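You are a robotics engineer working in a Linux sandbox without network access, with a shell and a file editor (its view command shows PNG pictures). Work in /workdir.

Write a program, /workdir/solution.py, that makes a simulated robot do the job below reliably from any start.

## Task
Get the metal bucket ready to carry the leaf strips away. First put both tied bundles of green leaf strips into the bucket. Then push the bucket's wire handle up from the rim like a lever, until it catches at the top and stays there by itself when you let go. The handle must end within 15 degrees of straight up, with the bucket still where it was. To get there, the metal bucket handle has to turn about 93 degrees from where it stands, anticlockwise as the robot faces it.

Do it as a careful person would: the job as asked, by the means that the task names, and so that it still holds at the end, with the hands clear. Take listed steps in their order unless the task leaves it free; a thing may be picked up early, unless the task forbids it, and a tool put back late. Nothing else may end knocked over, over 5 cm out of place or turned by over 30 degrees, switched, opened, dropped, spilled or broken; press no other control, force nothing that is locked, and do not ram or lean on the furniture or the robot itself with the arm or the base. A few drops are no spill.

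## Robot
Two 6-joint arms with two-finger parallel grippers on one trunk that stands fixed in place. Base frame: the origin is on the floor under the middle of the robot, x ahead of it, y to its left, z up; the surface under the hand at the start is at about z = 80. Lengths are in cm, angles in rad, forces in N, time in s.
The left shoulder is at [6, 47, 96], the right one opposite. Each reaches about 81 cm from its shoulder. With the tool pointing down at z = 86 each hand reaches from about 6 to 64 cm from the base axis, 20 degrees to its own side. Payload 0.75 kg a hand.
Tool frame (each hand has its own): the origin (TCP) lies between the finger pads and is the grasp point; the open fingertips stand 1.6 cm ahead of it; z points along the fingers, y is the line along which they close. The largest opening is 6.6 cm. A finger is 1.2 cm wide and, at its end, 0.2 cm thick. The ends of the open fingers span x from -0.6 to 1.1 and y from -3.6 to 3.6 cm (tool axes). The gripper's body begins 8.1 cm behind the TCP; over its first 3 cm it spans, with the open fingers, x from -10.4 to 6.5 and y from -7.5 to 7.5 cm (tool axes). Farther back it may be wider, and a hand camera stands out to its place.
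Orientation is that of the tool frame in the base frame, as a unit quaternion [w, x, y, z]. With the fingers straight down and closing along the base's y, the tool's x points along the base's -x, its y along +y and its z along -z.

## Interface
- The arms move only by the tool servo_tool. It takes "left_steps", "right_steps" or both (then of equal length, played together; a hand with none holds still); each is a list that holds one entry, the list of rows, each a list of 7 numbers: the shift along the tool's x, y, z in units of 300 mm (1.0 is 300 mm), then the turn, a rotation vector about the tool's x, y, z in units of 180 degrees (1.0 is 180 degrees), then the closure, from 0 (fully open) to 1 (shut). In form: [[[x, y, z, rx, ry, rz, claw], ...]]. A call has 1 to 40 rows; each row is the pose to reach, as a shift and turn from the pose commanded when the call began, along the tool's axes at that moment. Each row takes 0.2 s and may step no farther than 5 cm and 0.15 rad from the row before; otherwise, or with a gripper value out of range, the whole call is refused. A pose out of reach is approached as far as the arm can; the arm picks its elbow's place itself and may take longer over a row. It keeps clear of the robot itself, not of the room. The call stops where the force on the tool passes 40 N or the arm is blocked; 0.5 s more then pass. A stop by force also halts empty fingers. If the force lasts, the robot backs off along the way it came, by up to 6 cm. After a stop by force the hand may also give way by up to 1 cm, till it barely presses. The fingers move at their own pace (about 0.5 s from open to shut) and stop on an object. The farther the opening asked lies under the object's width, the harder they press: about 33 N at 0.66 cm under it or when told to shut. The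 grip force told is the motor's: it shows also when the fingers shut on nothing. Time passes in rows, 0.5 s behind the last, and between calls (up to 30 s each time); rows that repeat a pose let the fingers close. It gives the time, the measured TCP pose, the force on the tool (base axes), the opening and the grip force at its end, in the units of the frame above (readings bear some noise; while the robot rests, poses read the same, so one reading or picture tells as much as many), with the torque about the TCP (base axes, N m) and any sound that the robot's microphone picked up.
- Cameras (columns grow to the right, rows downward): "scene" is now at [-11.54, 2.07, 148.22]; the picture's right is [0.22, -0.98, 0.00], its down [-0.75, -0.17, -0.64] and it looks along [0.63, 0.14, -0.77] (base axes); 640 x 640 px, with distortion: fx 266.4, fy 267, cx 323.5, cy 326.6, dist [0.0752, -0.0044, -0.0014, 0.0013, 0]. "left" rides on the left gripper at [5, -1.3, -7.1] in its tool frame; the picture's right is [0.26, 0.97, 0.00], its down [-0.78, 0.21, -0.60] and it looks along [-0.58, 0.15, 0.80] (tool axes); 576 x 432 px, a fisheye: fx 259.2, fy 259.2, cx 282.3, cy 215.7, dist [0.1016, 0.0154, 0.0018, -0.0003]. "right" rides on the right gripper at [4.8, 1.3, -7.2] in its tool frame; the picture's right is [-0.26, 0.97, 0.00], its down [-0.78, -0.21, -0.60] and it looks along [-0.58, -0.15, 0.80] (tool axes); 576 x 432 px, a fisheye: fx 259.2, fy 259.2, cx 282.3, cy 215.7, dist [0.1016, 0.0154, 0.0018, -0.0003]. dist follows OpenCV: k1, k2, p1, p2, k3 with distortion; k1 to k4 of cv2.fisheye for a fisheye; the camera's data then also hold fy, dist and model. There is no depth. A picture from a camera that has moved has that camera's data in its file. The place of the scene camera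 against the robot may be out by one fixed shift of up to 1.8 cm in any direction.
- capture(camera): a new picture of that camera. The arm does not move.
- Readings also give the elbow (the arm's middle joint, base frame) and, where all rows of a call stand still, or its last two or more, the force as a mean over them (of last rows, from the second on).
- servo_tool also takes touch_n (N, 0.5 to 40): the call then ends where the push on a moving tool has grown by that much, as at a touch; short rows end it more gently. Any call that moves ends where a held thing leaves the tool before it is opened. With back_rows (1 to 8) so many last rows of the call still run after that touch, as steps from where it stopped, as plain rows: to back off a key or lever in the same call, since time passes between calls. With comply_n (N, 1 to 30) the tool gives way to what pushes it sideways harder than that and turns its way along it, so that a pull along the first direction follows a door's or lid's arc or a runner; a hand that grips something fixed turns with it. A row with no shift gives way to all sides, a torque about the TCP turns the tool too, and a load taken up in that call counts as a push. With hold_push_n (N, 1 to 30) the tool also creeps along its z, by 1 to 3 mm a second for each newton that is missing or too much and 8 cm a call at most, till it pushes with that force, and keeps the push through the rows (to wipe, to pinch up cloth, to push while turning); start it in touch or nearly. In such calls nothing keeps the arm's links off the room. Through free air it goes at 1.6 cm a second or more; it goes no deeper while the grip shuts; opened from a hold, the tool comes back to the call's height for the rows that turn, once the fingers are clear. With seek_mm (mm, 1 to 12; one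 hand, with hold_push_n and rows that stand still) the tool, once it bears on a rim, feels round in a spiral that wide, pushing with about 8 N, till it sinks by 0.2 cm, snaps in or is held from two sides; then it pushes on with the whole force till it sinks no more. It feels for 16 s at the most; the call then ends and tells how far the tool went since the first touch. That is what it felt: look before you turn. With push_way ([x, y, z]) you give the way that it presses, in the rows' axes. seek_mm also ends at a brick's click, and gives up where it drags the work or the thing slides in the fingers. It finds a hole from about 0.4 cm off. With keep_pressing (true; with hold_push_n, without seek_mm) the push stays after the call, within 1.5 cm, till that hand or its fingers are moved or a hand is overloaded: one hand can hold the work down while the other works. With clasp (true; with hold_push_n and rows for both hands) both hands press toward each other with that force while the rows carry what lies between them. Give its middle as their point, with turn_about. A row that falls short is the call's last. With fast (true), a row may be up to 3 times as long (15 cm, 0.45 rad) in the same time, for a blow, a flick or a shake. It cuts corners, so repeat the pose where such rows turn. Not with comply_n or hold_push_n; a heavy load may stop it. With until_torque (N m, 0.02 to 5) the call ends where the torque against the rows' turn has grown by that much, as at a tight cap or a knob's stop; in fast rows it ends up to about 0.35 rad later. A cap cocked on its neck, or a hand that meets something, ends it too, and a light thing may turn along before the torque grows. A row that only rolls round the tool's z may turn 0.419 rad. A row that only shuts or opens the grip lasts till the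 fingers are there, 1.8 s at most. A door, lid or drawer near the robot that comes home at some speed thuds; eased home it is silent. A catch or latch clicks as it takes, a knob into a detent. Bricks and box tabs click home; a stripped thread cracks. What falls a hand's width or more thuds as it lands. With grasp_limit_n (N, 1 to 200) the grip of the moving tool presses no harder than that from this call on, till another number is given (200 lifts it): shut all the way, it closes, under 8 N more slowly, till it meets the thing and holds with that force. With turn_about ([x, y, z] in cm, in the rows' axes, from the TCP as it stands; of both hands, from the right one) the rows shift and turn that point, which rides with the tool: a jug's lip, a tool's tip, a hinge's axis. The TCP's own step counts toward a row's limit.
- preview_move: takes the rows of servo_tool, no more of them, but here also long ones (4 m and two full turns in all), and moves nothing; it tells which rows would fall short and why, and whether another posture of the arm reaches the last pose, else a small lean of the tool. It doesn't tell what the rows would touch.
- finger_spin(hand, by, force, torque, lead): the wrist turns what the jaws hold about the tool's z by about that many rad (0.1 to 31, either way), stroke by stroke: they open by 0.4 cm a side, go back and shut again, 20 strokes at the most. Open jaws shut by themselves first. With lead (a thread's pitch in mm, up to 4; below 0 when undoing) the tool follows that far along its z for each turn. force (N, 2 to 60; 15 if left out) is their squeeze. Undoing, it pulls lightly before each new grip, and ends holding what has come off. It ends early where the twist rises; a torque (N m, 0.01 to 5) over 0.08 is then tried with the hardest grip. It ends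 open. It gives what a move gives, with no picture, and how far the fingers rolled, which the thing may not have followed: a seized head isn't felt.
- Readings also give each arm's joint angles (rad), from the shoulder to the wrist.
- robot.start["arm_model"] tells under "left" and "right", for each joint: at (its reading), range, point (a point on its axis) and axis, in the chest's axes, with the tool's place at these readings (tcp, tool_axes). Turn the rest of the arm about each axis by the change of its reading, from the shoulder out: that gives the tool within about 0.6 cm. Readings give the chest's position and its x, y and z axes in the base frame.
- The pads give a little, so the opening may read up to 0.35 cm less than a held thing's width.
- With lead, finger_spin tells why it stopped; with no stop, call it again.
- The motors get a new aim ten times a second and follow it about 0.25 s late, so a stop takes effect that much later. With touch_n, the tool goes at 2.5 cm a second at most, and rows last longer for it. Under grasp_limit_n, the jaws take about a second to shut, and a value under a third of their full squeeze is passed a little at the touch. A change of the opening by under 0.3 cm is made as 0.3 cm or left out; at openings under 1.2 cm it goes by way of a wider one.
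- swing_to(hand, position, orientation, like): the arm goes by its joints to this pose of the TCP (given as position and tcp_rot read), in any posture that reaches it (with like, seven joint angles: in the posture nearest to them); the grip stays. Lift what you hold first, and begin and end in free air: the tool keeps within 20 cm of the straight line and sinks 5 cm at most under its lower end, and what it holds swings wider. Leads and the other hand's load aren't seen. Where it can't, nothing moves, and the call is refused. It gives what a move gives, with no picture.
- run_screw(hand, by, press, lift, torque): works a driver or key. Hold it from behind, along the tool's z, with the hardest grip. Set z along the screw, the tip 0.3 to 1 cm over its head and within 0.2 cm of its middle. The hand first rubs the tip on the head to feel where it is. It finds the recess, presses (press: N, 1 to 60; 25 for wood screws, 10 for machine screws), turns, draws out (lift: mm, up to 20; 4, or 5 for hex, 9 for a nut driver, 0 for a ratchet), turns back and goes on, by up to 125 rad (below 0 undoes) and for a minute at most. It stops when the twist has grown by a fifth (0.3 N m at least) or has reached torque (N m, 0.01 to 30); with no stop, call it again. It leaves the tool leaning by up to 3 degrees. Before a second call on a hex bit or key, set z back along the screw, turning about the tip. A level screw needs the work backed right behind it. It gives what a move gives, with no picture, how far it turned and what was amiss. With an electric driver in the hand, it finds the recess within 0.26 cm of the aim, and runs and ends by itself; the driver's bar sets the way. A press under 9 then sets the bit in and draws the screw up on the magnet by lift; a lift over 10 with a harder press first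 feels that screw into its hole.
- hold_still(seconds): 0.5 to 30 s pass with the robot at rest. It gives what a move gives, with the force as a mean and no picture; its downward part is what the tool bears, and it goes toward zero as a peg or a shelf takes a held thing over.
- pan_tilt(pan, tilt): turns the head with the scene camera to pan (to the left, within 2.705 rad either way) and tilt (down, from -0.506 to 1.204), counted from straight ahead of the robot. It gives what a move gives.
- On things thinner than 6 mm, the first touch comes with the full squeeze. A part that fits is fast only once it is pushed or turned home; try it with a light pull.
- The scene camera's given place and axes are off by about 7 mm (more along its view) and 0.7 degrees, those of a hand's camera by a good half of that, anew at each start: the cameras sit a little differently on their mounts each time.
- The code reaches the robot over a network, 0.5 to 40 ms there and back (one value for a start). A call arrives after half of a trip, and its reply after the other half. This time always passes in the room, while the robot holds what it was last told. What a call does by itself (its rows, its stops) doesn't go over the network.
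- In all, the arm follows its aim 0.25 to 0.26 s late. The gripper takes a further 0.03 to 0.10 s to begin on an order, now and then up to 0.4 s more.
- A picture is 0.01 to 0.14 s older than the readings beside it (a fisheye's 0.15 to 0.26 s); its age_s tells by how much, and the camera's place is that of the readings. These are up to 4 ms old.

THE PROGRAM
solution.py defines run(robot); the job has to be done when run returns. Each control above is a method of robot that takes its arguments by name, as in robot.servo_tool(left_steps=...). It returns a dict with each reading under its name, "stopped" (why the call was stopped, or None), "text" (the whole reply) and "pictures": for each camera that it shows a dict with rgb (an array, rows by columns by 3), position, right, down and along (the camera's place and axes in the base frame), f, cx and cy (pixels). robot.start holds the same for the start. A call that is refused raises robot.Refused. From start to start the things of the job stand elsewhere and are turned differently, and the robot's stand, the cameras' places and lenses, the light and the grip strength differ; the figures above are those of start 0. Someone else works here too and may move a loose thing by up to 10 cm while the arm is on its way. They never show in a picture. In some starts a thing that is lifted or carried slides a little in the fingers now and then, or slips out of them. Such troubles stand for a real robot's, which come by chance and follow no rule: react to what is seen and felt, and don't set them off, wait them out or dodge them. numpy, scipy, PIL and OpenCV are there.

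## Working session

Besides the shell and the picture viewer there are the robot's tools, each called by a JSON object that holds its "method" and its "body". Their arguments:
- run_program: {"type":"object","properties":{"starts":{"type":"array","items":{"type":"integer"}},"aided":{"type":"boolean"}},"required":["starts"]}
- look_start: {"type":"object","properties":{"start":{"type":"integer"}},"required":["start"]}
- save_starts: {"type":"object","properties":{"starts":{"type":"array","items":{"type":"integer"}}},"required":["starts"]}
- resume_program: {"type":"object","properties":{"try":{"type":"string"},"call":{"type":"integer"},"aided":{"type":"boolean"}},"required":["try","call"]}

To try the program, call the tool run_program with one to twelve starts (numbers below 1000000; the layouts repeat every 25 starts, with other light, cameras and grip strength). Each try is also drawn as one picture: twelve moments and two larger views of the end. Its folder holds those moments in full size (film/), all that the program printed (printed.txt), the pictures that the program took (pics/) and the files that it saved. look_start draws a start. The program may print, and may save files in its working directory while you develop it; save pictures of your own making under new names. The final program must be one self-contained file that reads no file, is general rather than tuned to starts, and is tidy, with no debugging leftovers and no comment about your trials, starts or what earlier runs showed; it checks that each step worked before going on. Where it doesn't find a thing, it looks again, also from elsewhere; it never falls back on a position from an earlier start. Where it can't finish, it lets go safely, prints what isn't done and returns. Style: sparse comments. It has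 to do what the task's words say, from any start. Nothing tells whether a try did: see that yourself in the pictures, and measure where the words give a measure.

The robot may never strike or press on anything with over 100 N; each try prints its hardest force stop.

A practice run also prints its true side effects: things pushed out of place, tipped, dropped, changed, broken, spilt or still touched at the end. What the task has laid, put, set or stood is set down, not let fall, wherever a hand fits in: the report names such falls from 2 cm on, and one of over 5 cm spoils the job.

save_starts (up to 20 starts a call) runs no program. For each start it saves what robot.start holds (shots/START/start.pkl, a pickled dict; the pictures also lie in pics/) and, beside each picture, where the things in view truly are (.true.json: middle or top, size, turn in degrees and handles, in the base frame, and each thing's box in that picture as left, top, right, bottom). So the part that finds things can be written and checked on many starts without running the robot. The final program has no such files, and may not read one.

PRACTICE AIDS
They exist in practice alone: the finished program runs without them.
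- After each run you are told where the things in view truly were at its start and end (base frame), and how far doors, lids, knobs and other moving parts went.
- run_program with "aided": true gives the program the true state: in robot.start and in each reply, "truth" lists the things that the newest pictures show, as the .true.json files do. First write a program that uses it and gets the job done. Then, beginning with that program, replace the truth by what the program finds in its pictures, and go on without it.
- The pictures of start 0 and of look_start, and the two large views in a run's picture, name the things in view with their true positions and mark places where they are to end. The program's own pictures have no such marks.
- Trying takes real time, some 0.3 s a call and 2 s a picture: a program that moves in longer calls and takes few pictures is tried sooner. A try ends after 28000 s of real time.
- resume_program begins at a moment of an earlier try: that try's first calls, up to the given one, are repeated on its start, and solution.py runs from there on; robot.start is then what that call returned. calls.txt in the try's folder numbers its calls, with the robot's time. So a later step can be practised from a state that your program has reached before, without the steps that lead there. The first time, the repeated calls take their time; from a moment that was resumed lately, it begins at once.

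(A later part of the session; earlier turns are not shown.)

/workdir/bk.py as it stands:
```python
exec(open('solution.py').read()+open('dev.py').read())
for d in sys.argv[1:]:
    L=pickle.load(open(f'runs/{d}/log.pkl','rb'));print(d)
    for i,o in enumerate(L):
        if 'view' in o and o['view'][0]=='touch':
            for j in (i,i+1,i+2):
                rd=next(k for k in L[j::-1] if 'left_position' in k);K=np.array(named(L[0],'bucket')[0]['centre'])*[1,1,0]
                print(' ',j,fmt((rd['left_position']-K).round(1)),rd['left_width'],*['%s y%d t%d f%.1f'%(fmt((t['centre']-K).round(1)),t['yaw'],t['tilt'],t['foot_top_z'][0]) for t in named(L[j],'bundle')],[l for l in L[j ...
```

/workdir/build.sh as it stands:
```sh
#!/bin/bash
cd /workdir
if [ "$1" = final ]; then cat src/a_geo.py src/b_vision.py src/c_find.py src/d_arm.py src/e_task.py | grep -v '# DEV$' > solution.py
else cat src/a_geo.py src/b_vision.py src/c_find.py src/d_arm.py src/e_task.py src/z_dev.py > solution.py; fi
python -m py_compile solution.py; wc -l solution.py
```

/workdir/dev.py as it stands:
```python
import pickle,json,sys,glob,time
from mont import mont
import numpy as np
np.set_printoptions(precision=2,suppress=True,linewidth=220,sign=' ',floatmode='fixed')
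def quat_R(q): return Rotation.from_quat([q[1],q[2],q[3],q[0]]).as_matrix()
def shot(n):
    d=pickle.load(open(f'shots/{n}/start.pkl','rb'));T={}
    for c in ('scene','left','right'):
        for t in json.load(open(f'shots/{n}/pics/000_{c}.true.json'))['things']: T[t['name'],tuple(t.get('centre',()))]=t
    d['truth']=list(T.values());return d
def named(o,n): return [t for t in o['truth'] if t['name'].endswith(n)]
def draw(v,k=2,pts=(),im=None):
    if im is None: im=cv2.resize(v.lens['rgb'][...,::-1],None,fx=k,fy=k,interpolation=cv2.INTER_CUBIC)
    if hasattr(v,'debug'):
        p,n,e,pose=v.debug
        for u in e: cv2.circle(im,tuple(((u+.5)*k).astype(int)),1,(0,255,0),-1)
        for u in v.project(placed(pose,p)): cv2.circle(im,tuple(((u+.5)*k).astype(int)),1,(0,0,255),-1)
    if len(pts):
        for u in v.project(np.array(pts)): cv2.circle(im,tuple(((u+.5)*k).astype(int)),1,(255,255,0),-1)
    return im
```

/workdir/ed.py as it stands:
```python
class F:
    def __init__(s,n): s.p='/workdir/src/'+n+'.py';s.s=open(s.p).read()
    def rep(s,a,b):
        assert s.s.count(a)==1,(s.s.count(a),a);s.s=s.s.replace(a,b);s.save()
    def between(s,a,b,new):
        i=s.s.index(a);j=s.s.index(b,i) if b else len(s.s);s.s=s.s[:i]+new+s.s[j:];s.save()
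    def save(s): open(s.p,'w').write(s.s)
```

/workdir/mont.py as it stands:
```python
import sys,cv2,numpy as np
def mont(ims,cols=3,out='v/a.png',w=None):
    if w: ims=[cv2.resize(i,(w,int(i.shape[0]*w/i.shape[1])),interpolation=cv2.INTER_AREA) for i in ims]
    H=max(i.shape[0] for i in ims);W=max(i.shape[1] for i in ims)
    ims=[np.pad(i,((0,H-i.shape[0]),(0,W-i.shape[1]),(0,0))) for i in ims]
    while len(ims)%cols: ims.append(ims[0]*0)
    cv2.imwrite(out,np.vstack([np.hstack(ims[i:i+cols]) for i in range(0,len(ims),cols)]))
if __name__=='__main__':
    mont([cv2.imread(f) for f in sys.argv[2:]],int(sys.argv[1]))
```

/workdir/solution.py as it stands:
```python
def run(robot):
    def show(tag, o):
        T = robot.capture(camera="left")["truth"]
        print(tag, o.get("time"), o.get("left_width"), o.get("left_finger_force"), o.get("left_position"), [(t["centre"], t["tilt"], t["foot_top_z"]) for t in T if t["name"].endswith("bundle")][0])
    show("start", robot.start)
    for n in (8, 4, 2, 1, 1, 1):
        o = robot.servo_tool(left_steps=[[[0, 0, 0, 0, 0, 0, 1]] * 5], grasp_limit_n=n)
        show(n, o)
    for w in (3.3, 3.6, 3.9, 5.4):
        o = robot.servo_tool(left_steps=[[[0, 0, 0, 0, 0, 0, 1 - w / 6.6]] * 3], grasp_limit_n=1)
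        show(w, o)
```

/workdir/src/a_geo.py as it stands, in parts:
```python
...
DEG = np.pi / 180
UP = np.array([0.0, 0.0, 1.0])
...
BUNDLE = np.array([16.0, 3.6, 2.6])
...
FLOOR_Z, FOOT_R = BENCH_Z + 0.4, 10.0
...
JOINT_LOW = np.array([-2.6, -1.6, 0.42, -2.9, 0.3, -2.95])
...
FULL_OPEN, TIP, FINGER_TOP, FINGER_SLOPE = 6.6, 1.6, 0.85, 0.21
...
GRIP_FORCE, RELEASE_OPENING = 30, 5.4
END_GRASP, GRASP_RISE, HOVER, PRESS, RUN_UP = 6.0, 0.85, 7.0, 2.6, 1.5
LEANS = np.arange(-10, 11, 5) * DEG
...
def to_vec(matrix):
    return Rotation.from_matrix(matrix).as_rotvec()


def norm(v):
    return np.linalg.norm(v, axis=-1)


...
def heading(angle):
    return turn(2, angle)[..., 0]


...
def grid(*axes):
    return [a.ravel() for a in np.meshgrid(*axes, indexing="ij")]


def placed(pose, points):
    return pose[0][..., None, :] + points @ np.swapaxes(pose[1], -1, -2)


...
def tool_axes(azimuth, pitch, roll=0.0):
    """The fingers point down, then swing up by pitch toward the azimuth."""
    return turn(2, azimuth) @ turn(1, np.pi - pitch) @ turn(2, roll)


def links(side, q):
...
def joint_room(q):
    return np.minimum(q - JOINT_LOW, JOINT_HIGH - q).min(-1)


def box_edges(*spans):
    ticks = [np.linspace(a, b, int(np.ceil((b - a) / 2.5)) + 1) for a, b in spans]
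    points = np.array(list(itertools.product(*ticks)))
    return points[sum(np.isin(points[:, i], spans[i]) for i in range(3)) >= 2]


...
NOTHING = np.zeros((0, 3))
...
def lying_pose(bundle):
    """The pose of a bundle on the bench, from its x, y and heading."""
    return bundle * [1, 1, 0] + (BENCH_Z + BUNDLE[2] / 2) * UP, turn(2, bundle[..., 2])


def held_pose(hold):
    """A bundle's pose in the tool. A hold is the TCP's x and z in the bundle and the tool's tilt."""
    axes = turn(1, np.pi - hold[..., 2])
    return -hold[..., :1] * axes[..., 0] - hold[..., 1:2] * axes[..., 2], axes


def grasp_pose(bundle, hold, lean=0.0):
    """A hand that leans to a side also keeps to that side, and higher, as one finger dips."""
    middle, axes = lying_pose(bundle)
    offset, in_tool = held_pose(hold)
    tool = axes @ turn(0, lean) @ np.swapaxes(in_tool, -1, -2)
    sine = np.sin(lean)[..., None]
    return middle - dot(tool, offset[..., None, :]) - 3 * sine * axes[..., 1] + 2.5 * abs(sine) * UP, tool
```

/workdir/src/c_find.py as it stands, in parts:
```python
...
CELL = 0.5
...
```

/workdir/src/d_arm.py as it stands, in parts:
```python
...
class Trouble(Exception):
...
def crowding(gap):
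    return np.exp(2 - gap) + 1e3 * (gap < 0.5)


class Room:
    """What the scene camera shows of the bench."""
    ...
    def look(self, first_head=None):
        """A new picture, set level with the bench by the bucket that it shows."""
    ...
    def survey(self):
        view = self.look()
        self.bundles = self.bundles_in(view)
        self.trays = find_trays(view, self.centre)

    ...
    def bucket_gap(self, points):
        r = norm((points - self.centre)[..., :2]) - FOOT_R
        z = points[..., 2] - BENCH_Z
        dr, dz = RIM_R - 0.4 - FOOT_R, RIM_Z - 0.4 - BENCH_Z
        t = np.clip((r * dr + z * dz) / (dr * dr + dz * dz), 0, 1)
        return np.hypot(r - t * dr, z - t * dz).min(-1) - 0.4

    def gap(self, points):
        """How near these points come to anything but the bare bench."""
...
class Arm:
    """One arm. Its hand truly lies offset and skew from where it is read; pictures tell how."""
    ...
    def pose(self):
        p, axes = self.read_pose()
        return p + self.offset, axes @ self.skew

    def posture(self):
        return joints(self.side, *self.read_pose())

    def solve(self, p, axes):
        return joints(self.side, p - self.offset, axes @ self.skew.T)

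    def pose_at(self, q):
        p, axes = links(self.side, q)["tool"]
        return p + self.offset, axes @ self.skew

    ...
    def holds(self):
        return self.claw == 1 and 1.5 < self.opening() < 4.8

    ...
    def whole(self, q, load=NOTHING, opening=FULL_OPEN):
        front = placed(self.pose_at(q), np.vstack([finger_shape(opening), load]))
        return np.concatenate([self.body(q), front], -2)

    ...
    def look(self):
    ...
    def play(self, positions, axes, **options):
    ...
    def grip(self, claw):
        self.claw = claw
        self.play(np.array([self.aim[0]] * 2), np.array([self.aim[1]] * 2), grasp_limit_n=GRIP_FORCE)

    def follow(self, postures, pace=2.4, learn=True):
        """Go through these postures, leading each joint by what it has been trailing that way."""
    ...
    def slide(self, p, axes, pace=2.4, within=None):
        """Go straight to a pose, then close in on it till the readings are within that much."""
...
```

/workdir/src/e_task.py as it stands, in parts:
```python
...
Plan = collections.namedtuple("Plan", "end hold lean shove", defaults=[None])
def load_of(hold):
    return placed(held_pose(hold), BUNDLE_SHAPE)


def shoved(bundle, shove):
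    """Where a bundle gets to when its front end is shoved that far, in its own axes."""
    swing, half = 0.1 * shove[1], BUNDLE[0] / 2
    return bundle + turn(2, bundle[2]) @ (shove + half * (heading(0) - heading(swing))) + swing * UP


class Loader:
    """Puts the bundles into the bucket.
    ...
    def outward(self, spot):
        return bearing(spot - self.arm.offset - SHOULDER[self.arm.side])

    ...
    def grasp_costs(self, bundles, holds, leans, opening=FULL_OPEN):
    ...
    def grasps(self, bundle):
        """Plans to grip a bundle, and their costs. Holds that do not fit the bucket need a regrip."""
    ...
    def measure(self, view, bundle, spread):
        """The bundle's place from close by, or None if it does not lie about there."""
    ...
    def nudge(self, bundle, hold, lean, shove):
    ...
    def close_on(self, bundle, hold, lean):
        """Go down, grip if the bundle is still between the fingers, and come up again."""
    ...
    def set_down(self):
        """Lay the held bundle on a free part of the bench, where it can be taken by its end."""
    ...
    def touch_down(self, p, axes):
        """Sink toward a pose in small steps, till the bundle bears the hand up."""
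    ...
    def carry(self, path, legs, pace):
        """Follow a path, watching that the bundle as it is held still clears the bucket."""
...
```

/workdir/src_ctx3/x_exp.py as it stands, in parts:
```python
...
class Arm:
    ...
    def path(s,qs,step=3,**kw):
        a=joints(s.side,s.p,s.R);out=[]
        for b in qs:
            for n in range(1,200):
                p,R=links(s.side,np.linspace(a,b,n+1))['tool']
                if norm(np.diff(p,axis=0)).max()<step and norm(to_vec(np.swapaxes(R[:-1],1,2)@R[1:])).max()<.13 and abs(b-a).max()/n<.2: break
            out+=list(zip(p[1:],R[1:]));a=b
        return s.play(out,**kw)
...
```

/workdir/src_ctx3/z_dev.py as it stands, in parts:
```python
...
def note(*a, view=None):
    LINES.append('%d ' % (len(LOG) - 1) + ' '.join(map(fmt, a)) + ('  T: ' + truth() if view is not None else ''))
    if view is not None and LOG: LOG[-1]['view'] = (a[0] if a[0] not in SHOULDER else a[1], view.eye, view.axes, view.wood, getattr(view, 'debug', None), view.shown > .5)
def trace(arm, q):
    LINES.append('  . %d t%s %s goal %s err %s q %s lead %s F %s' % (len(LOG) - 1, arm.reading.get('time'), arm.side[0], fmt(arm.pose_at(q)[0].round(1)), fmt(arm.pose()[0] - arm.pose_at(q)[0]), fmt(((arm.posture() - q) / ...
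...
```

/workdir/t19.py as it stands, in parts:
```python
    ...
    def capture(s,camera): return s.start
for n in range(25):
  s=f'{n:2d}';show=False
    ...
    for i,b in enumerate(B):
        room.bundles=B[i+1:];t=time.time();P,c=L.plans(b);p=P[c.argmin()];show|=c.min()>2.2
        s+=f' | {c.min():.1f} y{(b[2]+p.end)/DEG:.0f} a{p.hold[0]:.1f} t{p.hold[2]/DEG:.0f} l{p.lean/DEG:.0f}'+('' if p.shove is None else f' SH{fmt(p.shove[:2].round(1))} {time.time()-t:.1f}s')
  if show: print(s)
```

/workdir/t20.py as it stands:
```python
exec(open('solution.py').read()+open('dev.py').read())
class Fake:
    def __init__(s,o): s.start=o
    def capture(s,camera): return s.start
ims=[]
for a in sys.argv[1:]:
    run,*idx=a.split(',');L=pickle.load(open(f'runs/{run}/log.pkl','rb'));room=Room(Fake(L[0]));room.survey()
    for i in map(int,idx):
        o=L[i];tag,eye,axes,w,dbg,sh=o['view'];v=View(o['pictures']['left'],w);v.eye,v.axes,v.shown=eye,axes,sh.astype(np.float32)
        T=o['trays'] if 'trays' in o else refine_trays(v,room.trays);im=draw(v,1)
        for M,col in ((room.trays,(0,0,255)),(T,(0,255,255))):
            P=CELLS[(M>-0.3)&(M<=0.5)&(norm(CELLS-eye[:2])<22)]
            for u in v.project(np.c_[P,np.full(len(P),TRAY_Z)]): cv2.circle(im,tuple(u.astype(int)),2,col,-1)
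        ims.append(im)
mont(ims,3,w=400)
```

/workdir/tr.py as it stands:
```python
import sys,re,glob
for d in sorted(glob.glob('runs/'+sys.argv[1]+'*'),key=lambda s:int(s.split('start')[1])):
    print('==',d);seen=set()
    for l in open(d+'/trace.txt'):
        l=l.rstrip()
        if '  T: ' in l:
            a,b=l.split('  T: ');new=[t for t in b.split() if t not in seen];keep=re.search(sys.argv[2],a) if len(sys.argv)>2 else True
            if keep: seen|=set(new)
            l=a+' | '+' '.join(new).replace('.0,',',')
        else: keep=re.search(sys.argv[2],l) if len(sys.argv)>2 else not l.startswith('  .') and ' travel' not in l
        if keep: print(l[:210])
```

{"method": "resume_program", "body": {"try": "012_start14", "call": 26, "aided": true}}

```text
start 14: the program ran to its end; ended at 56 s after 21 calls; force stops 0; side effects: bench bundle was dropped, not set down; fresh strip bundle was let fall 7 cm into its place; picture: runs/013_start14/film.png
truly, at the start (base frame, cm): fresh strip bundle middle [38.8, 31.1, 81.3], turned 174.0 degrees; metal bucket middle [41.0, -12.0, 93.0], turned 0.0 degrees; fresh strip bundle middle [42.9, 12.6, 81.3], turned -174.0 degrees; metal bucket handle middle [41.0, -21.3, 103.5], turned to 93.0 degrees (shut 93.0, open -93.0); part of a fresh leaf strip middle [57.2, -42.3, 80.4], turned to -3.8 degrees (shut 0.0, open 45.0)
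truly, at the end (base frame, cm): fresh strip bundle middle [42.6, -12.8, 81.7], turned -102.0 degrees; metal bucket middle [41.0, -12.0, 93.0], turned 0.0 degrees; fresh strip bundle middle [42.9, 12.6, 81.3], turned -174.0 degrees; metal bucket handle middle [41.0, -21.3, 103.5], turned to 93.0 degrees (shut 93.0, open -93.0); middle bench drawer middle [48.0, -20.0, 67.2], slid to 0.0 (shut 0.0, open 32.0); part of a fresh leaf strip middle [56.8, -35.3, 80.1], turned to 0.0 degrees (shut 0.0, open 45.0); part of a fresh leaf strip middle [56.9, -36.7, 80.1], turned to 0.0 degrees (shut 0.0, open 45.0); part of a fresh leaf strip middle [61.2, -33.5, 80.1], turned to 0.0 degrees (shut 0.0, open 45.0); fresh leaf strip middle [61.2, -34.9, 80.1], turned -1.0 degrees; part of a fresh leaf strip middle [57.0, -38.1, 80.1], turned to 0.0 degrees (shut 0.0, open 45.0); part of a fresh leaf strip middle [62.9, -33.6, 80.2], turned to 0.0 degrees (shut 0.0, open 45.0); part of a fresh leaf strip middle [61.2, -36.3, 80.1], turned to -0.0 degrees (shut 0.0, open 45.0); part of a fresh leaf strip middle [64.3, -33.5, 80.2], turned to 0.0 degrees (shut 0.0, open 45.0); part of a fresh leaf strip middle [57.1, -39.5, 80.1], turned to -3.2 degrees (shut 0.0, open 45.0); part of a fresh leaf strip middle [61.2, -37.7, 80.1], turned to 0.0 degrees (shut 0.0, open 45.0); part of a fresh leaf strip middle [65.7, -33.4, 80.2], turned to -0.0 degrees (shut 0.0, open 45.0)
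truly, parts that move: metal bucket handle turns from 93 (shut) to -93 (open) degrees: 93 at the start, 93 to 93 on the way, 93 at the end; part of a fresh leaf strip turns from 0 (shut) to 45 (open) degrees: -3.8 at the start, -3.8 to -3.8 on the way, -3.8 at the end; left bench drawer slides from 0 (shut) to 320 (open) mm: 0 at the start, 0 to 0 on the way, 0 at the end; part of a fresh leaf strip turns from 0 (shut) to 45 (open) degrees: 0 at the start, 0 to 0 on the way, 0 at the end; part of a fresh leaf strip turns from 0 (shut) to 45 (open) degrees: -3.8 at the start, -3.8 to -3.8 on the way, -3.8 at the end; part of a fresh leaf strip turns from 0 (shut) to 45 (open) degrees: 0 at the start, 0 to 0 on the way, 0 at the end; part of a fresh leaf strip turns from 0 (shut) to 45 (open) degrees: 0 at the start, 0 to 0 on the way, 0 at the end; part of a fresh leaf strip turns from 0 (shut) to 45 (open) degrees: 0 at the start, 0 to 0 on the way, 0 at the end
start 40.7 3.21 27.2 [41.88, -13.71, 95.04] ([42.9, -11.2, 89.4], 53, [82.2, 96.7])
8 42.3 3.36 10.0 [41.89, -13.76, 94.98] ([42.9, -11.2, 89.3], 52, [82.1, 96.6])
4 43.9 3.46 6.1 [41.8, -13.73, 95.0] ([42.9, -11.2, 89.4], 52, [82.1, 96.6])
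2 45.4 3.5 4.2 [41.86, -13.73, 94.22] ([42.9, -11.2, 88.6], 52, [81.4, 95.8])
1 47.0 3.51 3.1 [41.89, -13.73, 95.02] ([42.9, -11.2, 89.4], 53, [82.1, 96.7])
1 48.6 3.51 3.0 [41.89, -13.73, 95.02] ([42.9, -11.2, 89.4], 53, [82.1, 96.7])
1 50.2 3.51 3.3 [41.89, -13.73, 95.02] ([42.9, -11.2, 89.4], 53, [82.1, 96.7])
3.3 51.4 3.51 3.5 [41.89, -13.73, 95.02] ([42.9, -11.3, 89.4], 53, [82.1, 96.7])
3.6 53.3 3.51 0.0 [41.84, -13.73, 93.78] ([42.6, -12.8, 81.7], 0, [80.4, 83.0])
3.9 54.6 3.92 0.1 [41.91, -13.79, 94.93] ([42.6, -12.8, 81.7], 0, [80.4, 83.0])
5.4 56.0 5.42 0.0 [41.79, -13.81, 94.11] ([42.6, -12.8, 81.7], 0, [80.4, 83.0])
```

```bash
cd /workdir && python - <<'E'
from ed import F
a=F('a_geo')
a.rep('''def box_edges(*spans):
    ticks = [np.linspace(a, b, int(np.ceil((b - a) / 2.5)) + 1) for a, b in spans]
''','''def box_edges(*spans):
    ticks = [np.linspace(a, b, int((b - a) / step) + 2) for (a, b), step in zip(spans, (2.6, 2.6, 0.9))]
''')
e=F('e_task')
e.rep("            gap[usable] += 0.6 * (foot < FLOOR_Z)  # The floor keeps the hand short of this aim.\n","")
E
./build.sh; cat > t18.py <<'E'
exec(open('solution.py').read()+open('dev.py').read())
class Fake:
    def __init__(s,n): s.start=shot(n)
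    def capture(s,camera): return s.start
# lowest TCP height reachable for a given gap, fine grid
for n in (14,4,12,3):
    r=Fake(n);room=Room(r);room.survey();room.centre=np.r_[named(r.start,'bucket')[0]['centre'][:2],0];arm=Arm(r,room,'left');L=Loader(arm)
    az=L.outward(room.centre);out,pitch=grid(np.arange(-5,7,.2),np.arange(10,60,1)*DEG);ax=tool_axes(az,pitch,26*DEG)
    for low in ((.42,.3) if n==14 else (.42,)):
        JOINT_LOW[2]=low;s=f'{n} el>{low} '
        for z in (96,95,94,93,92,91,90):
            q=arm.solve(room.centre+np.outer(out,heading(az))+z*UP,ax);ok=(joint_room(q)>0)&(norm(arm.pose_at(q)[0]-(room.centre+np.outer(out,heading(az))+z*UP))<.05);g=np.full(len(q),-9.);g[ok]=room.bucket_gap(arm.whole(q[ok],NOTHING,5.4));k=g.argmax()
            s+=f'| z{z} g{g[k]:.1f} o{out[k]:.1f} p{pitch[k]/DEG:.0f} '
        print(s)
for t in (20,25,30,35,40,45,50):
    print(t,[round(FLOOR_Z-(tool_axes(0,p*DEG,26*DEG)[2]@load_of(np.array([6,1.8,t*DEG])).T).min(),1) for p in (25,30,35)],end='; ')
E
python t18.py
```

```text
1236 solution.py
14 el>0.42 | z96 g1.7 o1.8 p38 | z95 g1.5 o1.4 p36 | z94 g1.2 o2.6 p39 | z93 g0.9 o1.8 p36 | z92 g0.7 o0.4 p31 | z91 g0.3 o-0.2 p29 | z90 g-0.0 o2.6 p41 
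14 el>0.3 | z96 g1.9 o2.0 p38 | z95 g1.6 o1.6 p36 | z94 g1.3 o1.2 p34 | z93 g1.1 o1.4 p34 | z92 g0.8 o0.6 p31 | z91 g0.3 o-0.2 p28 | z90 g-0.0 o2.8 p37 
4 el>0.42 | z96 g4.0 o4.0 p33 | z95 g3.6 o3.4 p31 | z94 g3.1 o2.6 p28 | z93 g2.7 o1.8 p25 | z92 g2.2 o1.2 p24 | z91 g1.7 o0.0 p19 | z90 g1.2 o-0.8 p17 
12 el>0.42 | z96 g4.3 o4.2 p31 | z95 g3.9 o3.6 p29 | z94 g3.5 o2.8 p26 | z93 g3.0 o2.2 p25 | z92 g2.5 o1.2 p21 | z91 g2.0 o0.4 p19 | z90 g1.5 o-0.6 p16 
3 el>0.42 | z96 g4.4 o4.4 p31 | z95 g4.1 o4.6 p33 | z94 g4.0 o4.4 p33 | z93 g3.7 o3.8 p30 | z92 g3.5 o3.2 p26 | z91 g3.2 o2.2 p21 | z90 g2.9 o1.2 p15 
20 [np.float64(92.3), np.float64(92.9), np.float64(93.4)]; 25 [np.float64(93.0), np.float64(93.5), np.float64(93.9)]; 30 [np.float64(93.5), np.float64(93.9), np.float64(94.2)]; 35 [np.float64(94.0), np.float64(94.3), np.float64(94.5)]; 40 [np.float64(94.4), np.float64(94.6), np.float64(94.7)]; 45 [np.float64(94.6), np.float64(94.7), np.float64(94.7)]; 50 [np.float64(94.8), np.float64(94.8), np.float64(94.7)]; 
```

```bash
cd /workdir && python bk.py 012_start22 012_start3 | cut -c1-130; python tr.py 012 'way in|left align' | cut -c1-80; python tr.py 012_start22 '^  \. (4[4-9]|5[0-4]|69|7[01]) ' | cut -c1-170
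```

```text
012_start22
  38 [1.4,-2.6,91.4] 3.16 [1.6,0.2,87.2] y-100 t47 f80.3 [11.2,30.5,81.3] y-90 t0 f80.0 []
  39 [1.4,-2.6,90.9] 5.37 [1.1,-1.5,81.7] y-110 t0 f80.4 [11.2,30.5,81.3] y-90 t0 f80.0 []
  40 [-0.8,0.3,125.4] 5.37 [1.1,-1.5,81.7] y-110 t0 f80.4 [11.2,30.5,81.3] y-90 t0 f80.0 []
  99 [1.8,-3.6,90.7] 3.16 [0.9,-1.6,81.7] y-110 t0 f80.4 [-2.4,-2.8,86.7] y-30 t41 f80.4 []
  100 [1.8,-3.6,90.5] 5.34 [0.9,-1.6,81.7] y-110 t0 f80.4 [-3.1,-3.2,83.9] y-43 t16 f80.4 []
  101 [-0.6,-0.2,125.4] 5.34 [0.9,-1.6,81.7] y-110 t0 f80.4 [-3.1,-3.2,83.9] y-43 t16 f80.4 []
012_start3
  38 [3.2,-3.9,90.1] 3.17 [2.8,-0.3,86.6] y92 t40 f80.4 [10.0,29.8,81.3] y-98 t0 f80.0 []
  39 [3.1,-3.7,89.3] 5.38 [2.5,-0.6,81.7] y87 t0 f80.4 [10.0,29.8,81.3] y-98 t0 f80.0 []
  40 [1.6,-2.2,124.4] 5.38 [2.5,-0.6,81.7] y87 t0 f80.4 [10.0,29.8,81.3] y-98 t0 f80.0 []
  98 [2.6,-3.2,92.0] 3.17 [2.2,-0.7,81.7] y88 t0 f80.4 [-1.3,-3.1,87.7] y166 t53 f80.3 []
  99 [2.3,-3.1,90.8] 5.35 [2.2,-0.7,81.7] y88 t0 f80.4 [-1.4,-2.7,83.9] y-174 t16 f80.4 []
  100 [0.7,-0.8,125.3] 5.35 [2.2,-0.7,81.7] y88 t0 f80.4 [-1.3,-2.7,83.9] y-174 t16 f80.4 []
== runs/012_start3
3 left align [-0.46,0.95,0.34] [-1.41,-0.43,0.05] 0.8 | b[34.6,33.5,81.3,105,0,8
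18 way in 2.18 [5.0,25.0]
61 way in 0.93 [4.0,45.0]
78 way in 3.3 [4.0,27.5]
== runs/012_start12
3 left align [0.94,1.52,0.32] [1.42,-0.95,0.76] 0.98 | b[47.2,33.3,81.3,-16,0,80
16 way in 0.37 [0.0,17.5]
33 way in 2.73 [2.0,25.0]
66 way in 2.63 [2.0,25.0]
== runs/012_start14
3 left align [0.9,-0.45,-0.82] [3.35,-1.01,0.26] 0.78 | b[38.8,31.1,81.3,174,0,8
12 way in 0.98 [2.0,35.0]
44 way in 1.23 [1.0,32.5]
== runs/012_start22
3 left align [0.23,-1.07,0.19] [-0.03,-1.87,-0.16] 0.79 | b[31.5,42.6,81.3,104,0
18 way in 3.5 [4.0,27.5]
79 way in 2.79 [5.0,30.0]
== runs/012_start22
  . 45 t82.4 l goal [47.4,37.9,89.6] err [0.1,0.13,0.1] q [0.2,-0.2,0.1,-0.1,-0.3,0.4] lead [-0.9,0.1] F [-12.7,-0.2,1.2]
  . 47 t85.6 l goal [47.1,37.9,87.1] err [-0.06,-0.06,0.02] q [-0.1,-0.2,0.2,-0.1,-0.2,0.4] lead [-0.9,0.2] F [2.4,0.9,5.4]
  . 48 t87.4 l goal [47.1,37.9,82.6] err [0.01,-0.19,0.07] q [-0.2,-0.1,-0.0,-0.1,0.0,0.1] lead [-0.9,0.4] F [2.7,0.3,5.0]
  . 49 t88.9 l goal [47.1,36.4,82.6] err [-0.02,0.13,-0.03] q [0.1,-0.1,0.1,0.3,-0.2,-0.7] lead [-0.9,0.4] F [1.6,1.2,5.0]
  . 51 t91.7 l goal [44.1,32.5,82.6] err [-0.01,0.15,-0.29] q [0.1,0.4,-0.1,0.4,-0.1,-0.7] lead [-0.9,0.5] F [13.7,1.0,-6.0]
  . 53 t92.9 l goal [44.0,34.0,82.6] err [-0.0,0.08,-0.13] q [-0.1,0.1,-0.1,0.6,-0.2,-0.2] lead [-1.3,0.5] F [11.9,-1.8,-8.5]
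  . 54 t94.9 l goal [44.0,34.1,89.4] err [0.04,0.01,0.05] q [0.0,-0.0,-0.1,0.1,0.1,-0.3] lead [-1.4,0.5] F [-2.2,-1.1,-9.2]
  . 69 t122.0 l goal [49.1,16.6,89.4] err [-0.16,-0.14,-0.16] q [-0.1,0.5,-0.7,-0.3,0.6,0.8] lead [-1.3,0.3] F [-20.2,16.8,-0.8]
  . 71 t123.9 l goal [48.0,17.7,85.9] err [-0.16,-0.06,-1.06] q [-0.1,1.7,-1.0,-0.3,0.6,0.7] lead [-1.3,-0.1] F [24.4,-18.6,-2.5]
```

```bash
cd /workdir && python t20.py 012_start3,44,46,48,50 012_start22,50,52 && echo ok
```

```text
ok
```

View /workdir/v/a.png

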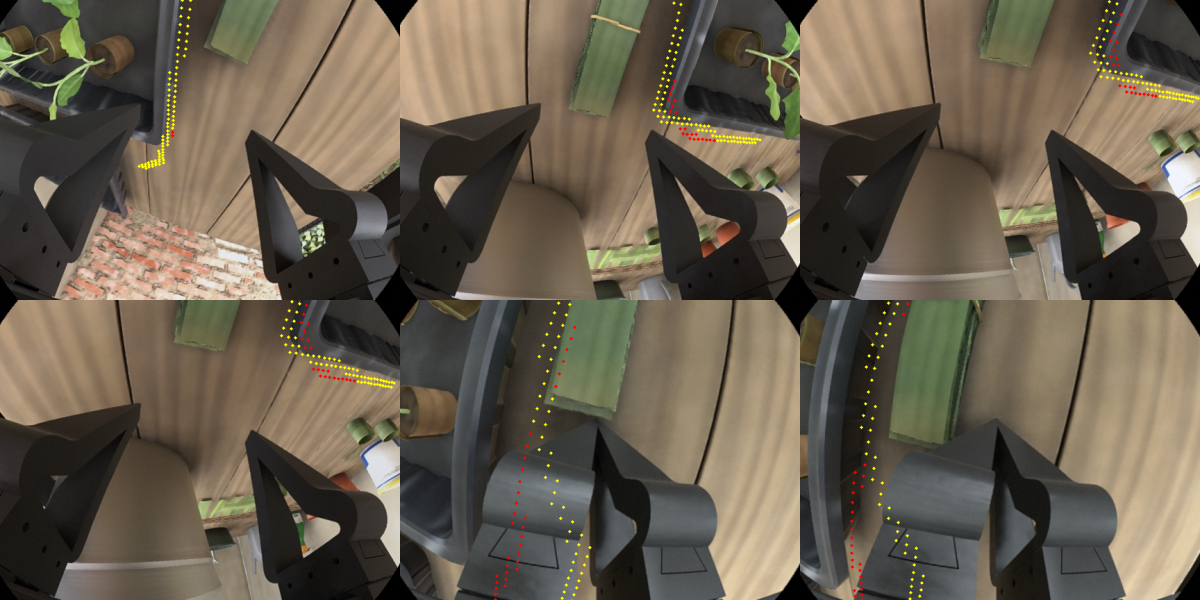

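```bash
cd /workdir && python - <<'E'
from ed import F
a=F('a_geo');c=F('c_find');d=F('d_arm');e=F('e_task')
a.rep("6.0, 0.85, 7.0, 2.6, 1.5","6.0, 0.85, 7.0, 2.0, 1.5")
c.rep(" - inside - CELL / 2)"," - inside)")
c.rep("lips, away < 0) | (away < -3.5))","lips, away <= 0) | (away < -3.5))")
d.between("    def play(","            try:\n                self.reading = self.robot.servo",'''    def play(self, positions, axes, last_claw=None):
        claws = np.full(len(positions), self.claw)
        if last_claw is not None:
            self.claw = claws[-2:] = last_claw
        for first in range(0, len(positions), 40):
            p, m, claw = (a[first:first + 40] for a in (positions, axes, claws))
            rows = np.c_[(p - self.aim[0]) @ self.aim[1] / 30, to_vec(self.aim[1].T @ m) / np.pi, claw]
''')
d.rep("def play(self, positions, axes, last_claw=None):","def play(self, positions, axes, last_claw=None, **options):")
d.rep('''        self.claw = claw
        self.play(np.array([self.aim[0]] * 2), np.array([self.aim[1]] * 2), grasp_limit_n=GRIP_FORCE)''','''        self.play(np.array([self.aim[0]] * 2), np.array([self.aim[1]] * 2), claw, grasp_limit_n=GRIP_FORCE)''')
d.rep("def follow(self, postures, pace=2.4, learn=True):","def follow(self, postures, pace=2.4, learn=True, last_claw=None):")
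d.rep('''self.play(*links(self.side, np.array(aims))["tool"])''','''self.play(*links(self.side, np.array(aims))["tool"], last_claw)''')
e.between("def shoved(","class Loader",'')
e.rep('"end hold lean shove", defaults=[None])','"end hold lean shove", defaults=[0])')
e.rep('''        costs = crowding(gaps) - crowding(gaps.max()) + 0.8 * (holds[:, 0] - END_GRASP)
''','''        costs = 3 / gaps.clip(0.1)
        costs += 0.8 * (holds[:, 0] - END_GRASP) - costs.min()
''')
e.rep("self.gap_needed = min(2.0, 0.5 * max(gaps))","self.gap_needed = min(1.3, 0.6 * max(gaps))")
e.rep('''            gap[usable] = np.min([self.room.gap(body), (fingers + 0.7) * (fingers > 0.7),
''','''            gap[usable] = np.min([self.room.gap(body), 1.4 * fingers,
''')
e.rep("        return 2 * crowding(gap) + 2 * (0.15 - room).clip(0) + 20 * np.square(leans)",
"        return 2 * crowding(gap) + 12 * (1.3 - gap).clip(0) + 2 * (0.15 - room).clip(0) + 20 * leans ** 2")
e.rep("grid([0, 3, END_GRASP], GRASP_RISE,","grid(np.linspace(-1, 1, 5) * END_GRASP, GRASP_RISE,\n                              ")
e.rep("2.5 + 0.05 * others[:, 0] +","2.5 + 0.1 * abs(others[:, 0] - 1) +")
e.between("        for end, slant, length in","    def measure(",'''        for end, shove in itertools.product((0, np.pi), (3, 5, 7, 10)):
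            before, cost = bundle + end * UP, np.full(len(holds), np.inf)
            if hemmed_in:
                after, hand, nose = (before - (shove + more) * heading(before[2])
                                     for more in (0, RUN_UP, BUNDLE[0] / 2))
                cost = (sum(self.grasp_costs(b, holds, leans, 0.0) for b in (before, hand)) / 2
                        + 2 + 0.2 * shove + self.grasps(after)[1].min()
                        + crowding(self.room.gap(lying_pose(nose[None])[0]))
                        + 1e3 * (after[0] < min(bundle[0], self.room.centre[0] - 6)))
            plans += [Plan(end, hold, lean, shove) for hold, lean in zip(holds, leans)]
            costs = np.r_[costs, cost]
        return plans, costs

''')
e.rep("shoves at its end that free it","lengthwise shoves that free it")
e.rep("tilts, leans = grid(np.arange(-15, 31, 15) * DEG, LEANS)","tilts, leans = grid(np.arange(0, 31, 10) * DEG, LEANS)")
e.rep("0 if shove is None else shove","shove")
e.rep("            if shove is not None:\n","            if shove:\n")
e.rep("min(costs.min() + 1.5 * (1 + attempt), 50)","min(costs.min() + 3 * (1 + attempt), 50)")
e.between("    def nudge(","    def close_on(",'''    def nudge(self, bundle, hold, lean, shove):
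        arm = self.arm
        p, axes = grasp_pose(bundle, hold, lean)
        arm.grip(1.0)
        try:
            for rise in (4.5, 0.0):
                arm.slide(p + rise * UP, axes, pace=1.5, within=0.4)
            for step in (RUN_UP, RUN_UP + shove, shove):
                arm.slide(p - step * heading(bundle[2]), axes, pace=0.7, within=0.4)
            note("shove", view=arm.look())  # DEV
        finally:
            arm.slide(arm.pose()[0] + HOVER * UP, axes, pace=1.5)
        arm.grip(0.0)

''')
e.rep('''            arm.slide(touch + UP, axes, pace=1.5)
            self.touch_down(p, axes)
            arm.grip(0.0)
''','''            arm.slide(touch + 1.5 * UP, axes, pace=1.5)
            self.lay(arm.solve(p + UP, axes), arm.solve(p, axes), FULL_OPEN)
''')
e.between("    def touch_down(","    def carry(",'''    def lay(self, near, deep, opening):
        """Open on the way down from one posture to the other, as the bundle bears on the ground."""
        arm = self.arm
        arm.follow(near, pace=1.0, learn=False)
        near_z, deep_z = arm.pose_at(np.array([near, deep]))[0][:, 2]
        note("touch", arm.pose()[0] - arm.pose_at(near)[0], view=arm.look())  # DEV
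        if arm.pose()[0][2] - near_z > 0.9:
            deep = near + (deep - near) * min(1, 1.3 / (near_z - deep_z))
        arm.follow(deep, pace=0.5, learn=False, last_claw=1 - opening / FULL_OPEN, start=near)

''')
d.rep("def follow(self, postures, pace=2.4, learn=True, last_claw=None):","def follow(self, postures, pace=2.4, learn=True, last_claw=None, start=None):")
d.rep("path = np.vstack([self.posture(), postures])","path = np.vstack([self.posture() if start is None else start, postures])")
e.rep('''        p, axes = arm.pose_at(path[-1])
        try:
''','''        try:
''')
e.between("            short = placed((p, axes), load_of(self.hold))","        finally:\n            above",'''            hand = arm.pose_at(path[-2:])
            high, low = placed(hand, load_of(self.hold))[..., 2].min(1) - FLOOR_Z
            if low + PRESS > 0.5 + gap:
                raise Trouble("a bundle shifted in the fingers")
            # The flatter the bundle hangs, the less sure is the height of its foot.
            depth = PRESS + 1.7 * norm((hand[1][1] @ held_pose(self.hold)[1])[:2, 0])
            near, deep = (path[-2] + (path[-1] - path[-2]) * (high - z) / (high - low) for z in (0.4, -depth))
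            self.lay(near, deep, RELEASE_OPENING)
''')
e.rep('''            above = np.flatnonzero''','''            self.laid += arm.claw < 1
            above = np.flatnonzero''')
e.rep('''            self.set_down()
            return
        planned''','''            self.gap_needed *= 0.85
            self.set_down()
            return
        planned''')
E
./build.sh; sed -i 's/for n in range(25):/for n in map(int,sys.argv[1:]):/; s/SH{fmt(p.shove\[:2\].round(1))}/SH{p.shove}/; s/if p.shove is None/if not p.shove/; s/show|=c.min()>2.2/show=True/' t19.py; (python t19.py 1 2 3 4 > v/o1.txt &  python t19.py 12 14 22 17; wait; cat v/o1.txt)
```

```text
1234 solution.py
12 ## | 3.1 y-16 a-3.0 t15 l0 | 1.1 y-170 a6.0 t35 l-5 ## | 3.0 y-15 a-3.0 t15 l0 | 1.0 y188 a6.0 t35 l-5
14 ## | 2.6 y174 a0.0 t15 l0 | 1.1 y-174 a6.6 t35 l0 ## | 2.6 y180 a0.0 t15 l0 | 1.1 y188 a6.6 t35 l0
22 ## | 0.3 y284 a6.0 t35 l0 | 11.1 y90 a10.3 t0 l-10 SH7 1.6s ## | 0.3 y-75 a6.0 t35 l0 | 11.2 y90 a10.9 t20 l-10 SH5 1.2s
17 ## | 0.3 y113 a6.0 t30 l0 | 3.3 y28 a0.0 t15 l-5 ## | 0.3 y112 a6.0 t30 l0 | 3.1 y30 a0.0 t15 l-5
 1 ## | 1.7 y161 a6.0 t20 l5 | 4.4 y10 a3.0 t0 l-5 ## | 1.9 y165 a6.0 t20 l10 | 4.1 y7 a3.0 t15 l5
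 2 ## | 1.2 y-150 a6.0 t20 l-5 | 4.0 y6 a3.0 t15 l-5 ## | 1.3 y210 a6.0 t20 l0 | 4.1 y7 a6.0 t20 l10
 3 ## | 0.3 y105 a6.0 t35 l0 | 6.5 y82 a-6.0 t-15 l-10 ## | 0.3 y105 a6.0 t35 l0 | 5.5 y82 a-6.0 t0 l-10
 4 ## | 0.8 y208 a6.0 t35 l5 | 0.7 y170 a6.0 t35 l0 ## | 0.7 y210 a6.0 t35 l0 | 0.6 y172 a6.0 t35 l0
```

```bash
cd /workdir && cat > dz.py <<'E'
exec(open('solution.py').read()+open('dev.py').read())
for d in sorted(glob.glob('runs/'+sys.argv[1]+'*')):
    L=pickle.load(open(d+'/log.pkl','rb'));s=d[5:];T=open(d+'/trace.txt').read().split('\n')
    for i,o in enumerate(L):
        if 'view' in o and o['view'][0]=='touch':
            p=np.array(L[i-1]['left_position']);t=min(named(o,'bundle'),key=lambda t:norm(t['centre']-p))
            nxt=next(k for k in L[i+2:] if 'truth' in k and named(k,'bucket'));K=np.array(named(nxt,'bucket')[0]['centre'])-named(L[0],'bucket')[0]['centre']
            s+=' | e%s i%d f%.1f sunk%.1f K%.1f Fz%.0f'%(eval([l for l in T if l.startswith('%d touch'%i)][0].split()[2])[2],t['tilt'],t['foot_top_z'][0],p[2]-L[i+1]['left_position'][2],norm(K),L[i+1]['left_force'][2])
    print(s)
E
```

```text
(no output)
```

{"method": "run_program", "body": {"starts": [22,3,14,12], "aided": true}}

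```text
start 22: the program ran to its end; ended at 119 s after 61 calls; force stops 0; side effects: none; picture: runs/014_start22/film.png
truly, at the start (base frame, cm): fresh strip bundle middle [31.5, 42.6, 81.3], turned 104.0 degrees; metal bucket middle [36.0, -2.0, 93.0], turned 0.0 degrees; fresh strip bundle middle [47.2, 28.5, 81.3], turned -90.0 degrees; metal bucket handle middle [36.0, -11.3, 103.5], turned to 93.0 degrees (shut 93.0, open -93.0); leaf trimming middle [54.0, -48.5, 80.2], turned 25.0 degrees; part of a fresh leaf strip middle [52.2, -32.3, 80.4], turned to -3.8 degrees (shut 0.0, open 45.0); cabbage seedling middle [58.8, 37.8, 86.5], turned 0.0 degrees; part of a fresh leaf strip middle [52.1, -30.9, 80.2], turned to -3.8 degrees (shut 0.0, open 45.0)
truly, at the end (base frame, cm): fresh strip bundle middle [38.4, -3.8, 81.7], turned 59.0 degrees; metal bucket middle [36.0, -2.0, 93.0], turned 0.0 degrees; fresh strip bundle middle [48.7, 29.1, 81.3], turned -89.0 degrees; metal bucket handle middle [36.0, -11.3, 103.5], turned to 93.0 degrees (shut 93.0, open -93.0); leaf trimming middle [54.0, -48.5, 80.2], turned 25.0 degrees; part of a fresh leaf strip middle [52.2, -32.3, 80.4], turned to -3.8 degrees (shut 0.0, open 45.0); part of a fresh leaf strip middle [52.1, -30.9, 80.2], turned to -3.8 degrees (shut 0.0, open 45.0)
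truly, parts that move: metal bucket handle turns from 93 (shut) to -93 (open) degrees: 93 at the start, 93 to 93 on the way, 93 at the end; part of a fresh leaf strip turns from 0 (shut) to 45 (open) degrees: -3.8 at the start, -3.8 to -3.8 on the way, -3.8 at the end; part of a fresh leaf strip turns from 0 (shut) to 45 (open) degrees: -3.8 at the start, -3.8 to -3.8 on the way, -3.8 at the end; left bench drawer slides from 0 (shut) to 320 (open) mm: 0 at the start, 0 to 0 on the way, 0 at the end; part of a fresh leaf strip turns from 0 (shut) to 45 (open) degrees: 3.8 at the start, 3.8 to 3.8 on the way, 3.8 at the end; part of a fresh leaf strip turns from 0 (shut) to 45 (open) degrees: 3.7 at the start, 3.7 to 3.7 on the way, 3.7 at the end; part of a fresh leaf strip turns from 0 (shut) to 45 (open) degrees: 3.2 at the start, 3.2 to 3.2 on the way, 3.2 at the end; part of a fresh leaf strip turns from 0 (shut) to 45 (open) degrees: -0 at the start, -0 to -0 on the way, -0 at the end
Setback: a bundle was not where it had been
Setback: a bundle lies where the hand cannot take it
Setback: a bundle lies where the hand cannot take it
Setback: a bundle lies where the hand cannot take it
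Setback: a bundle lies where the hand cannot take it
Setback: a bundle lies where the hand cannot take it
Setback: a bundle lies where the hand cannot take it
Setback: a bundle lies where the hand cannot take it
Setback: a bundle lies where the hand cannot take it
Setback: a bundle lies where the hand cannot take it
Setback: a bundle lies where the hand cannot take it
Setback: a bundle lies where the hand cannot take it
Setback: a bundle lies where the hand cannot take it
Setback: a bundle lies where the hand cannot take it
Setback: a bundle lies where the hand cannot take it
Setback: a bundle lies where the hand cannot take it
Setback: a bundle lies where the hand cannot take it
Not done: the bundles are not both in the bucket, and the handle has not been raised.

start 3: the program ran to its end; ended at 182 s after 103 calls; force stops 0; side effects: none; picture: runs/014_start3/film.png
truly, at the start (base frame, cm): fresh strip bundle middle [34.6, 33.5, 81.3], turned 105.0 degrees; metal bucket middle [36.0, -2.0, 93.0], turned 0.0 degrees; fresh strip bundle middle [46.0, 27.8, 81.3], turned -98.0 degrees; metal bucket handle middle [36.0, -11.3, 103.5], turned to 93.0 degrees (shut 93.0, open -93.0); leaf trimming middle [54.0, -48.5, 80.2], turned 25.0 degrees; part of a fresh leaf strip middle [52.2, -32.3, 80.4], turned to -3.8 degrees (shut 0.0, open 45.0); part of a fresh leaf strip middle [52.1, -30.9, 80.2], turned to -3.8 degrees (shut 0.0, open 45.0)
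truly, at the end (base frame, cm): fresh strip bundle middle [37.9, -3.6, 81.7], turned -115.0 degrees; metal bucket middle [36.2, -1.8, 93.0], turned 1.0 degrees; fresh strip bundle middle [34.5, -3.7, 84.0], turned 177.0 degrees; metal bucket handle middle [36.1, -0.8, 113.2], turned to -6.2 degrees (shut 93.0, open -93.0); leaf trimming middle [54.0, -48.5, 80.2], turned 25.0 degrees; part of a fresh leaf strip middle [52.2, -32.3, 80.4], turned to -3.8 degrees (shut 0.0, open 45.0); cabbage seedling middle [58.8, 37.8, 86.5], turned 0.0 degrees
truly, parts that move: metal bucket handle turns from 93 (shut) to -93 (open) degrees: 93 at the start, -6.2 to 93 on the way, -6.2 at the end; part of a fresh leaf strip turns from 0 (shut) to 45 (open) degrees: -3.8 at the start, -3.8 to -3.8 on the way, -3.8 at the end; part of a fresh leaf strip turns from 0 (shut) to 45 (open) degrees: -3.8 at the start, -3.8 to -3.8 on the way, -3.8 at the end; left bench drawer slides from 0 (shut) to 320 (open) mm: 0 at the start, 0 to 0 on the way, 0 at the end; part of a fresh leaf strip turns from 0 (shut) to 45 (open) degrees: 3.8 at the start, 3.8 to 3.8 on the way, 3.8 at the end; part of a fresh leaf strip turns from 0 (shut) to 45 (open) degrees: 3.7 at the start, 3.7 to 3.7 on the way, 3.7 at the end; part of a fresh leaf strip turns from 0 (shut) to 45 (open) degrees: -0 at the start, -0 to -0 on the way, -0 at the end; part of a fresh leaf strip turns from 0 (shut) to 45 (open) degrees: 0 at the start, 0 to 0 on the way, 0 at the end
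Done: both bundles are in the bucket and its handle stands upright.

start 14: the program ran to its end; ended at 193 s after 110 calls; force stops 0; side effects: none; picture: runs/014_start14/film.png
truly, at the start (base frame, cm): fresh strip bundle middle [38.8, 31.1, 81.3], turned 174.0 degrees; metal bucket middle [41.0, -12.0, 93.0], turned 0.0 degrees; fresh strip bundle middle [42.9, 12.6, 81.3], turned -174.0 degrees; metal bucket handle middle [41.0, -21.3, 103.5], turned to 93.0 degrees (shut 93.0, open -93.0); part of a fresh leaf strip middle [57.2, -42.3, 80.4], turned to -3.8 degrees (shut 0.0, open 45.0)
truly, at the end (base frame, cm): fresh strip bundle middle [39.7, -9.9, 81.7], turned -137.0 degrees; metal bucket middle [41.0, -12.0, 93.0], turned 0.0 degrees; fresh strip bundle middle [42.3, -14.9, 81.7], turned -151.0 degrees; metal bucket handle middle [41.0, -12.2, 113.3], turned to 1.1 degrees (shut 93.0, open -93.0); part of a fresh leaf strip middle [57.2, -42.3, 80.4], turned to -3.8 degrees (shut 0.0, open 45.0)
truly, parts that move: metal bucket handle turns from 93 (shut) to -93 (open) degrees: 93 at the start, 1.1 to 93 on the way, 1.1 at the end; part of a fresh leaf strip turns from 0 (shut) to 45 (open) degrees: -3.8 at the start, -3.8 to -3.8 on the way, -3.8 at the end; left bench drawer slides from 0 (shut) to 320 (open) mm: 0 at the start, 0 to 0 on the way, 0 at the end; middle bench drawer slides from 0 (shut) to 320 (open) mm: 0 at the start, 0 to 0 on the way, 0 at the end; part of a fresh leaf strip turns from 0 (shut) to 45 (open) degrees: 0 at the start, 0 to 0 on the way, 0 at the end; part of a fresh leaf strip turns from 0 (shut) to 45 (open) degrees: 0 at the start, 0 to 0 on the way, 0 at the end; part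 of a fresh leaf strip turns from 0 (shut) to 45 (open) degrees: 0 at the start, 0 to 0 on the way, 0 at the end; part of a fresh leaf strip turns from 0 (shut) to 45 (open) degrees: 0 at the start, 0 to 0 on the way, 0 at the end
Setback: stopped in row 7 (left hand): the held thing left the tool; the commanded pose is now the measured one
Done: both bundles are in the bucket and its handle stands upright.

start 12: the program ran to its end; ended at 189 s after 101 calls; force stops 0; side effects: none; picture: runs/014_start12/film.png
truly, at the start (base frame, cm): fresh strip bundle middle [47.2, 33.3, 81.3], turned -16.0 degrees; metal bucket middle [46.0, -2.0, 93.0], turned 0.0 degrees; fresh strip bundle middle [41.7, 23.0, 81.3], turned -170.0 degrees; metal bucket handle middle [46.0, -11.3, 103.5], turned to 93.0 degrees (shut 93.0, open -93.0)
truly, at the end (base frame, cm): fresh strip bundle middle [47.7, -1.6, 81.7], turned 82.0 degrees; metal bucket middle [46.0, -1.8, 93.0], turned 0.0 degrees; fresh strip bundle middle [44.1, -2.5, 83.9], turned 30.0 degrees; metal bucket handle middle [46.0, -1.7, 113.3], turned to -0.8 degrees (shut 93.0, open -93.0)
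truly, parts that move: metal bucket handle turns from 93 (shut) to -93 (open) degrees: 93 at the start, -0.8 to 93 on the way, -0.8 at the end; left bench drawer slides from 0 (shut) to 320 (open) mm: 0 at the start, 0 to 0 on the way, 0 at the end; part of a fresh leaf strip turns from 0 (shut) to 45 (open) degrees: -0 at the start, -0 to -0 on the way, -0 at the end; part of a fresh leaf strip turns from 0 (shut) to 45 (open) degrees: -0 at the start, -0 to -0 on the way, -0 at the end; part of a fresh leaf strip turns from 0 (shut) to 45 (open) degrees: 0 at the start, 0 to 0 on the way, 0 at the end; part of a fresh leaf strip turns from 0 (shut) to 45 (open) degrees: 0 at the start, 0 to 0 on the way, 0 at the end; part of a fresh leaf strip turns from 0 (shut) to 45 (open) degrees: 0 at the start, 0 to 0 on the way, 0 at the end; part of a fresh leaf strip turns from 0 (shut) to 45 (open) degrees: 0 at the start, 0 to 0 on the way, 0 at the end
Done: both bundles are in the bucket and its handle stands upright.
```

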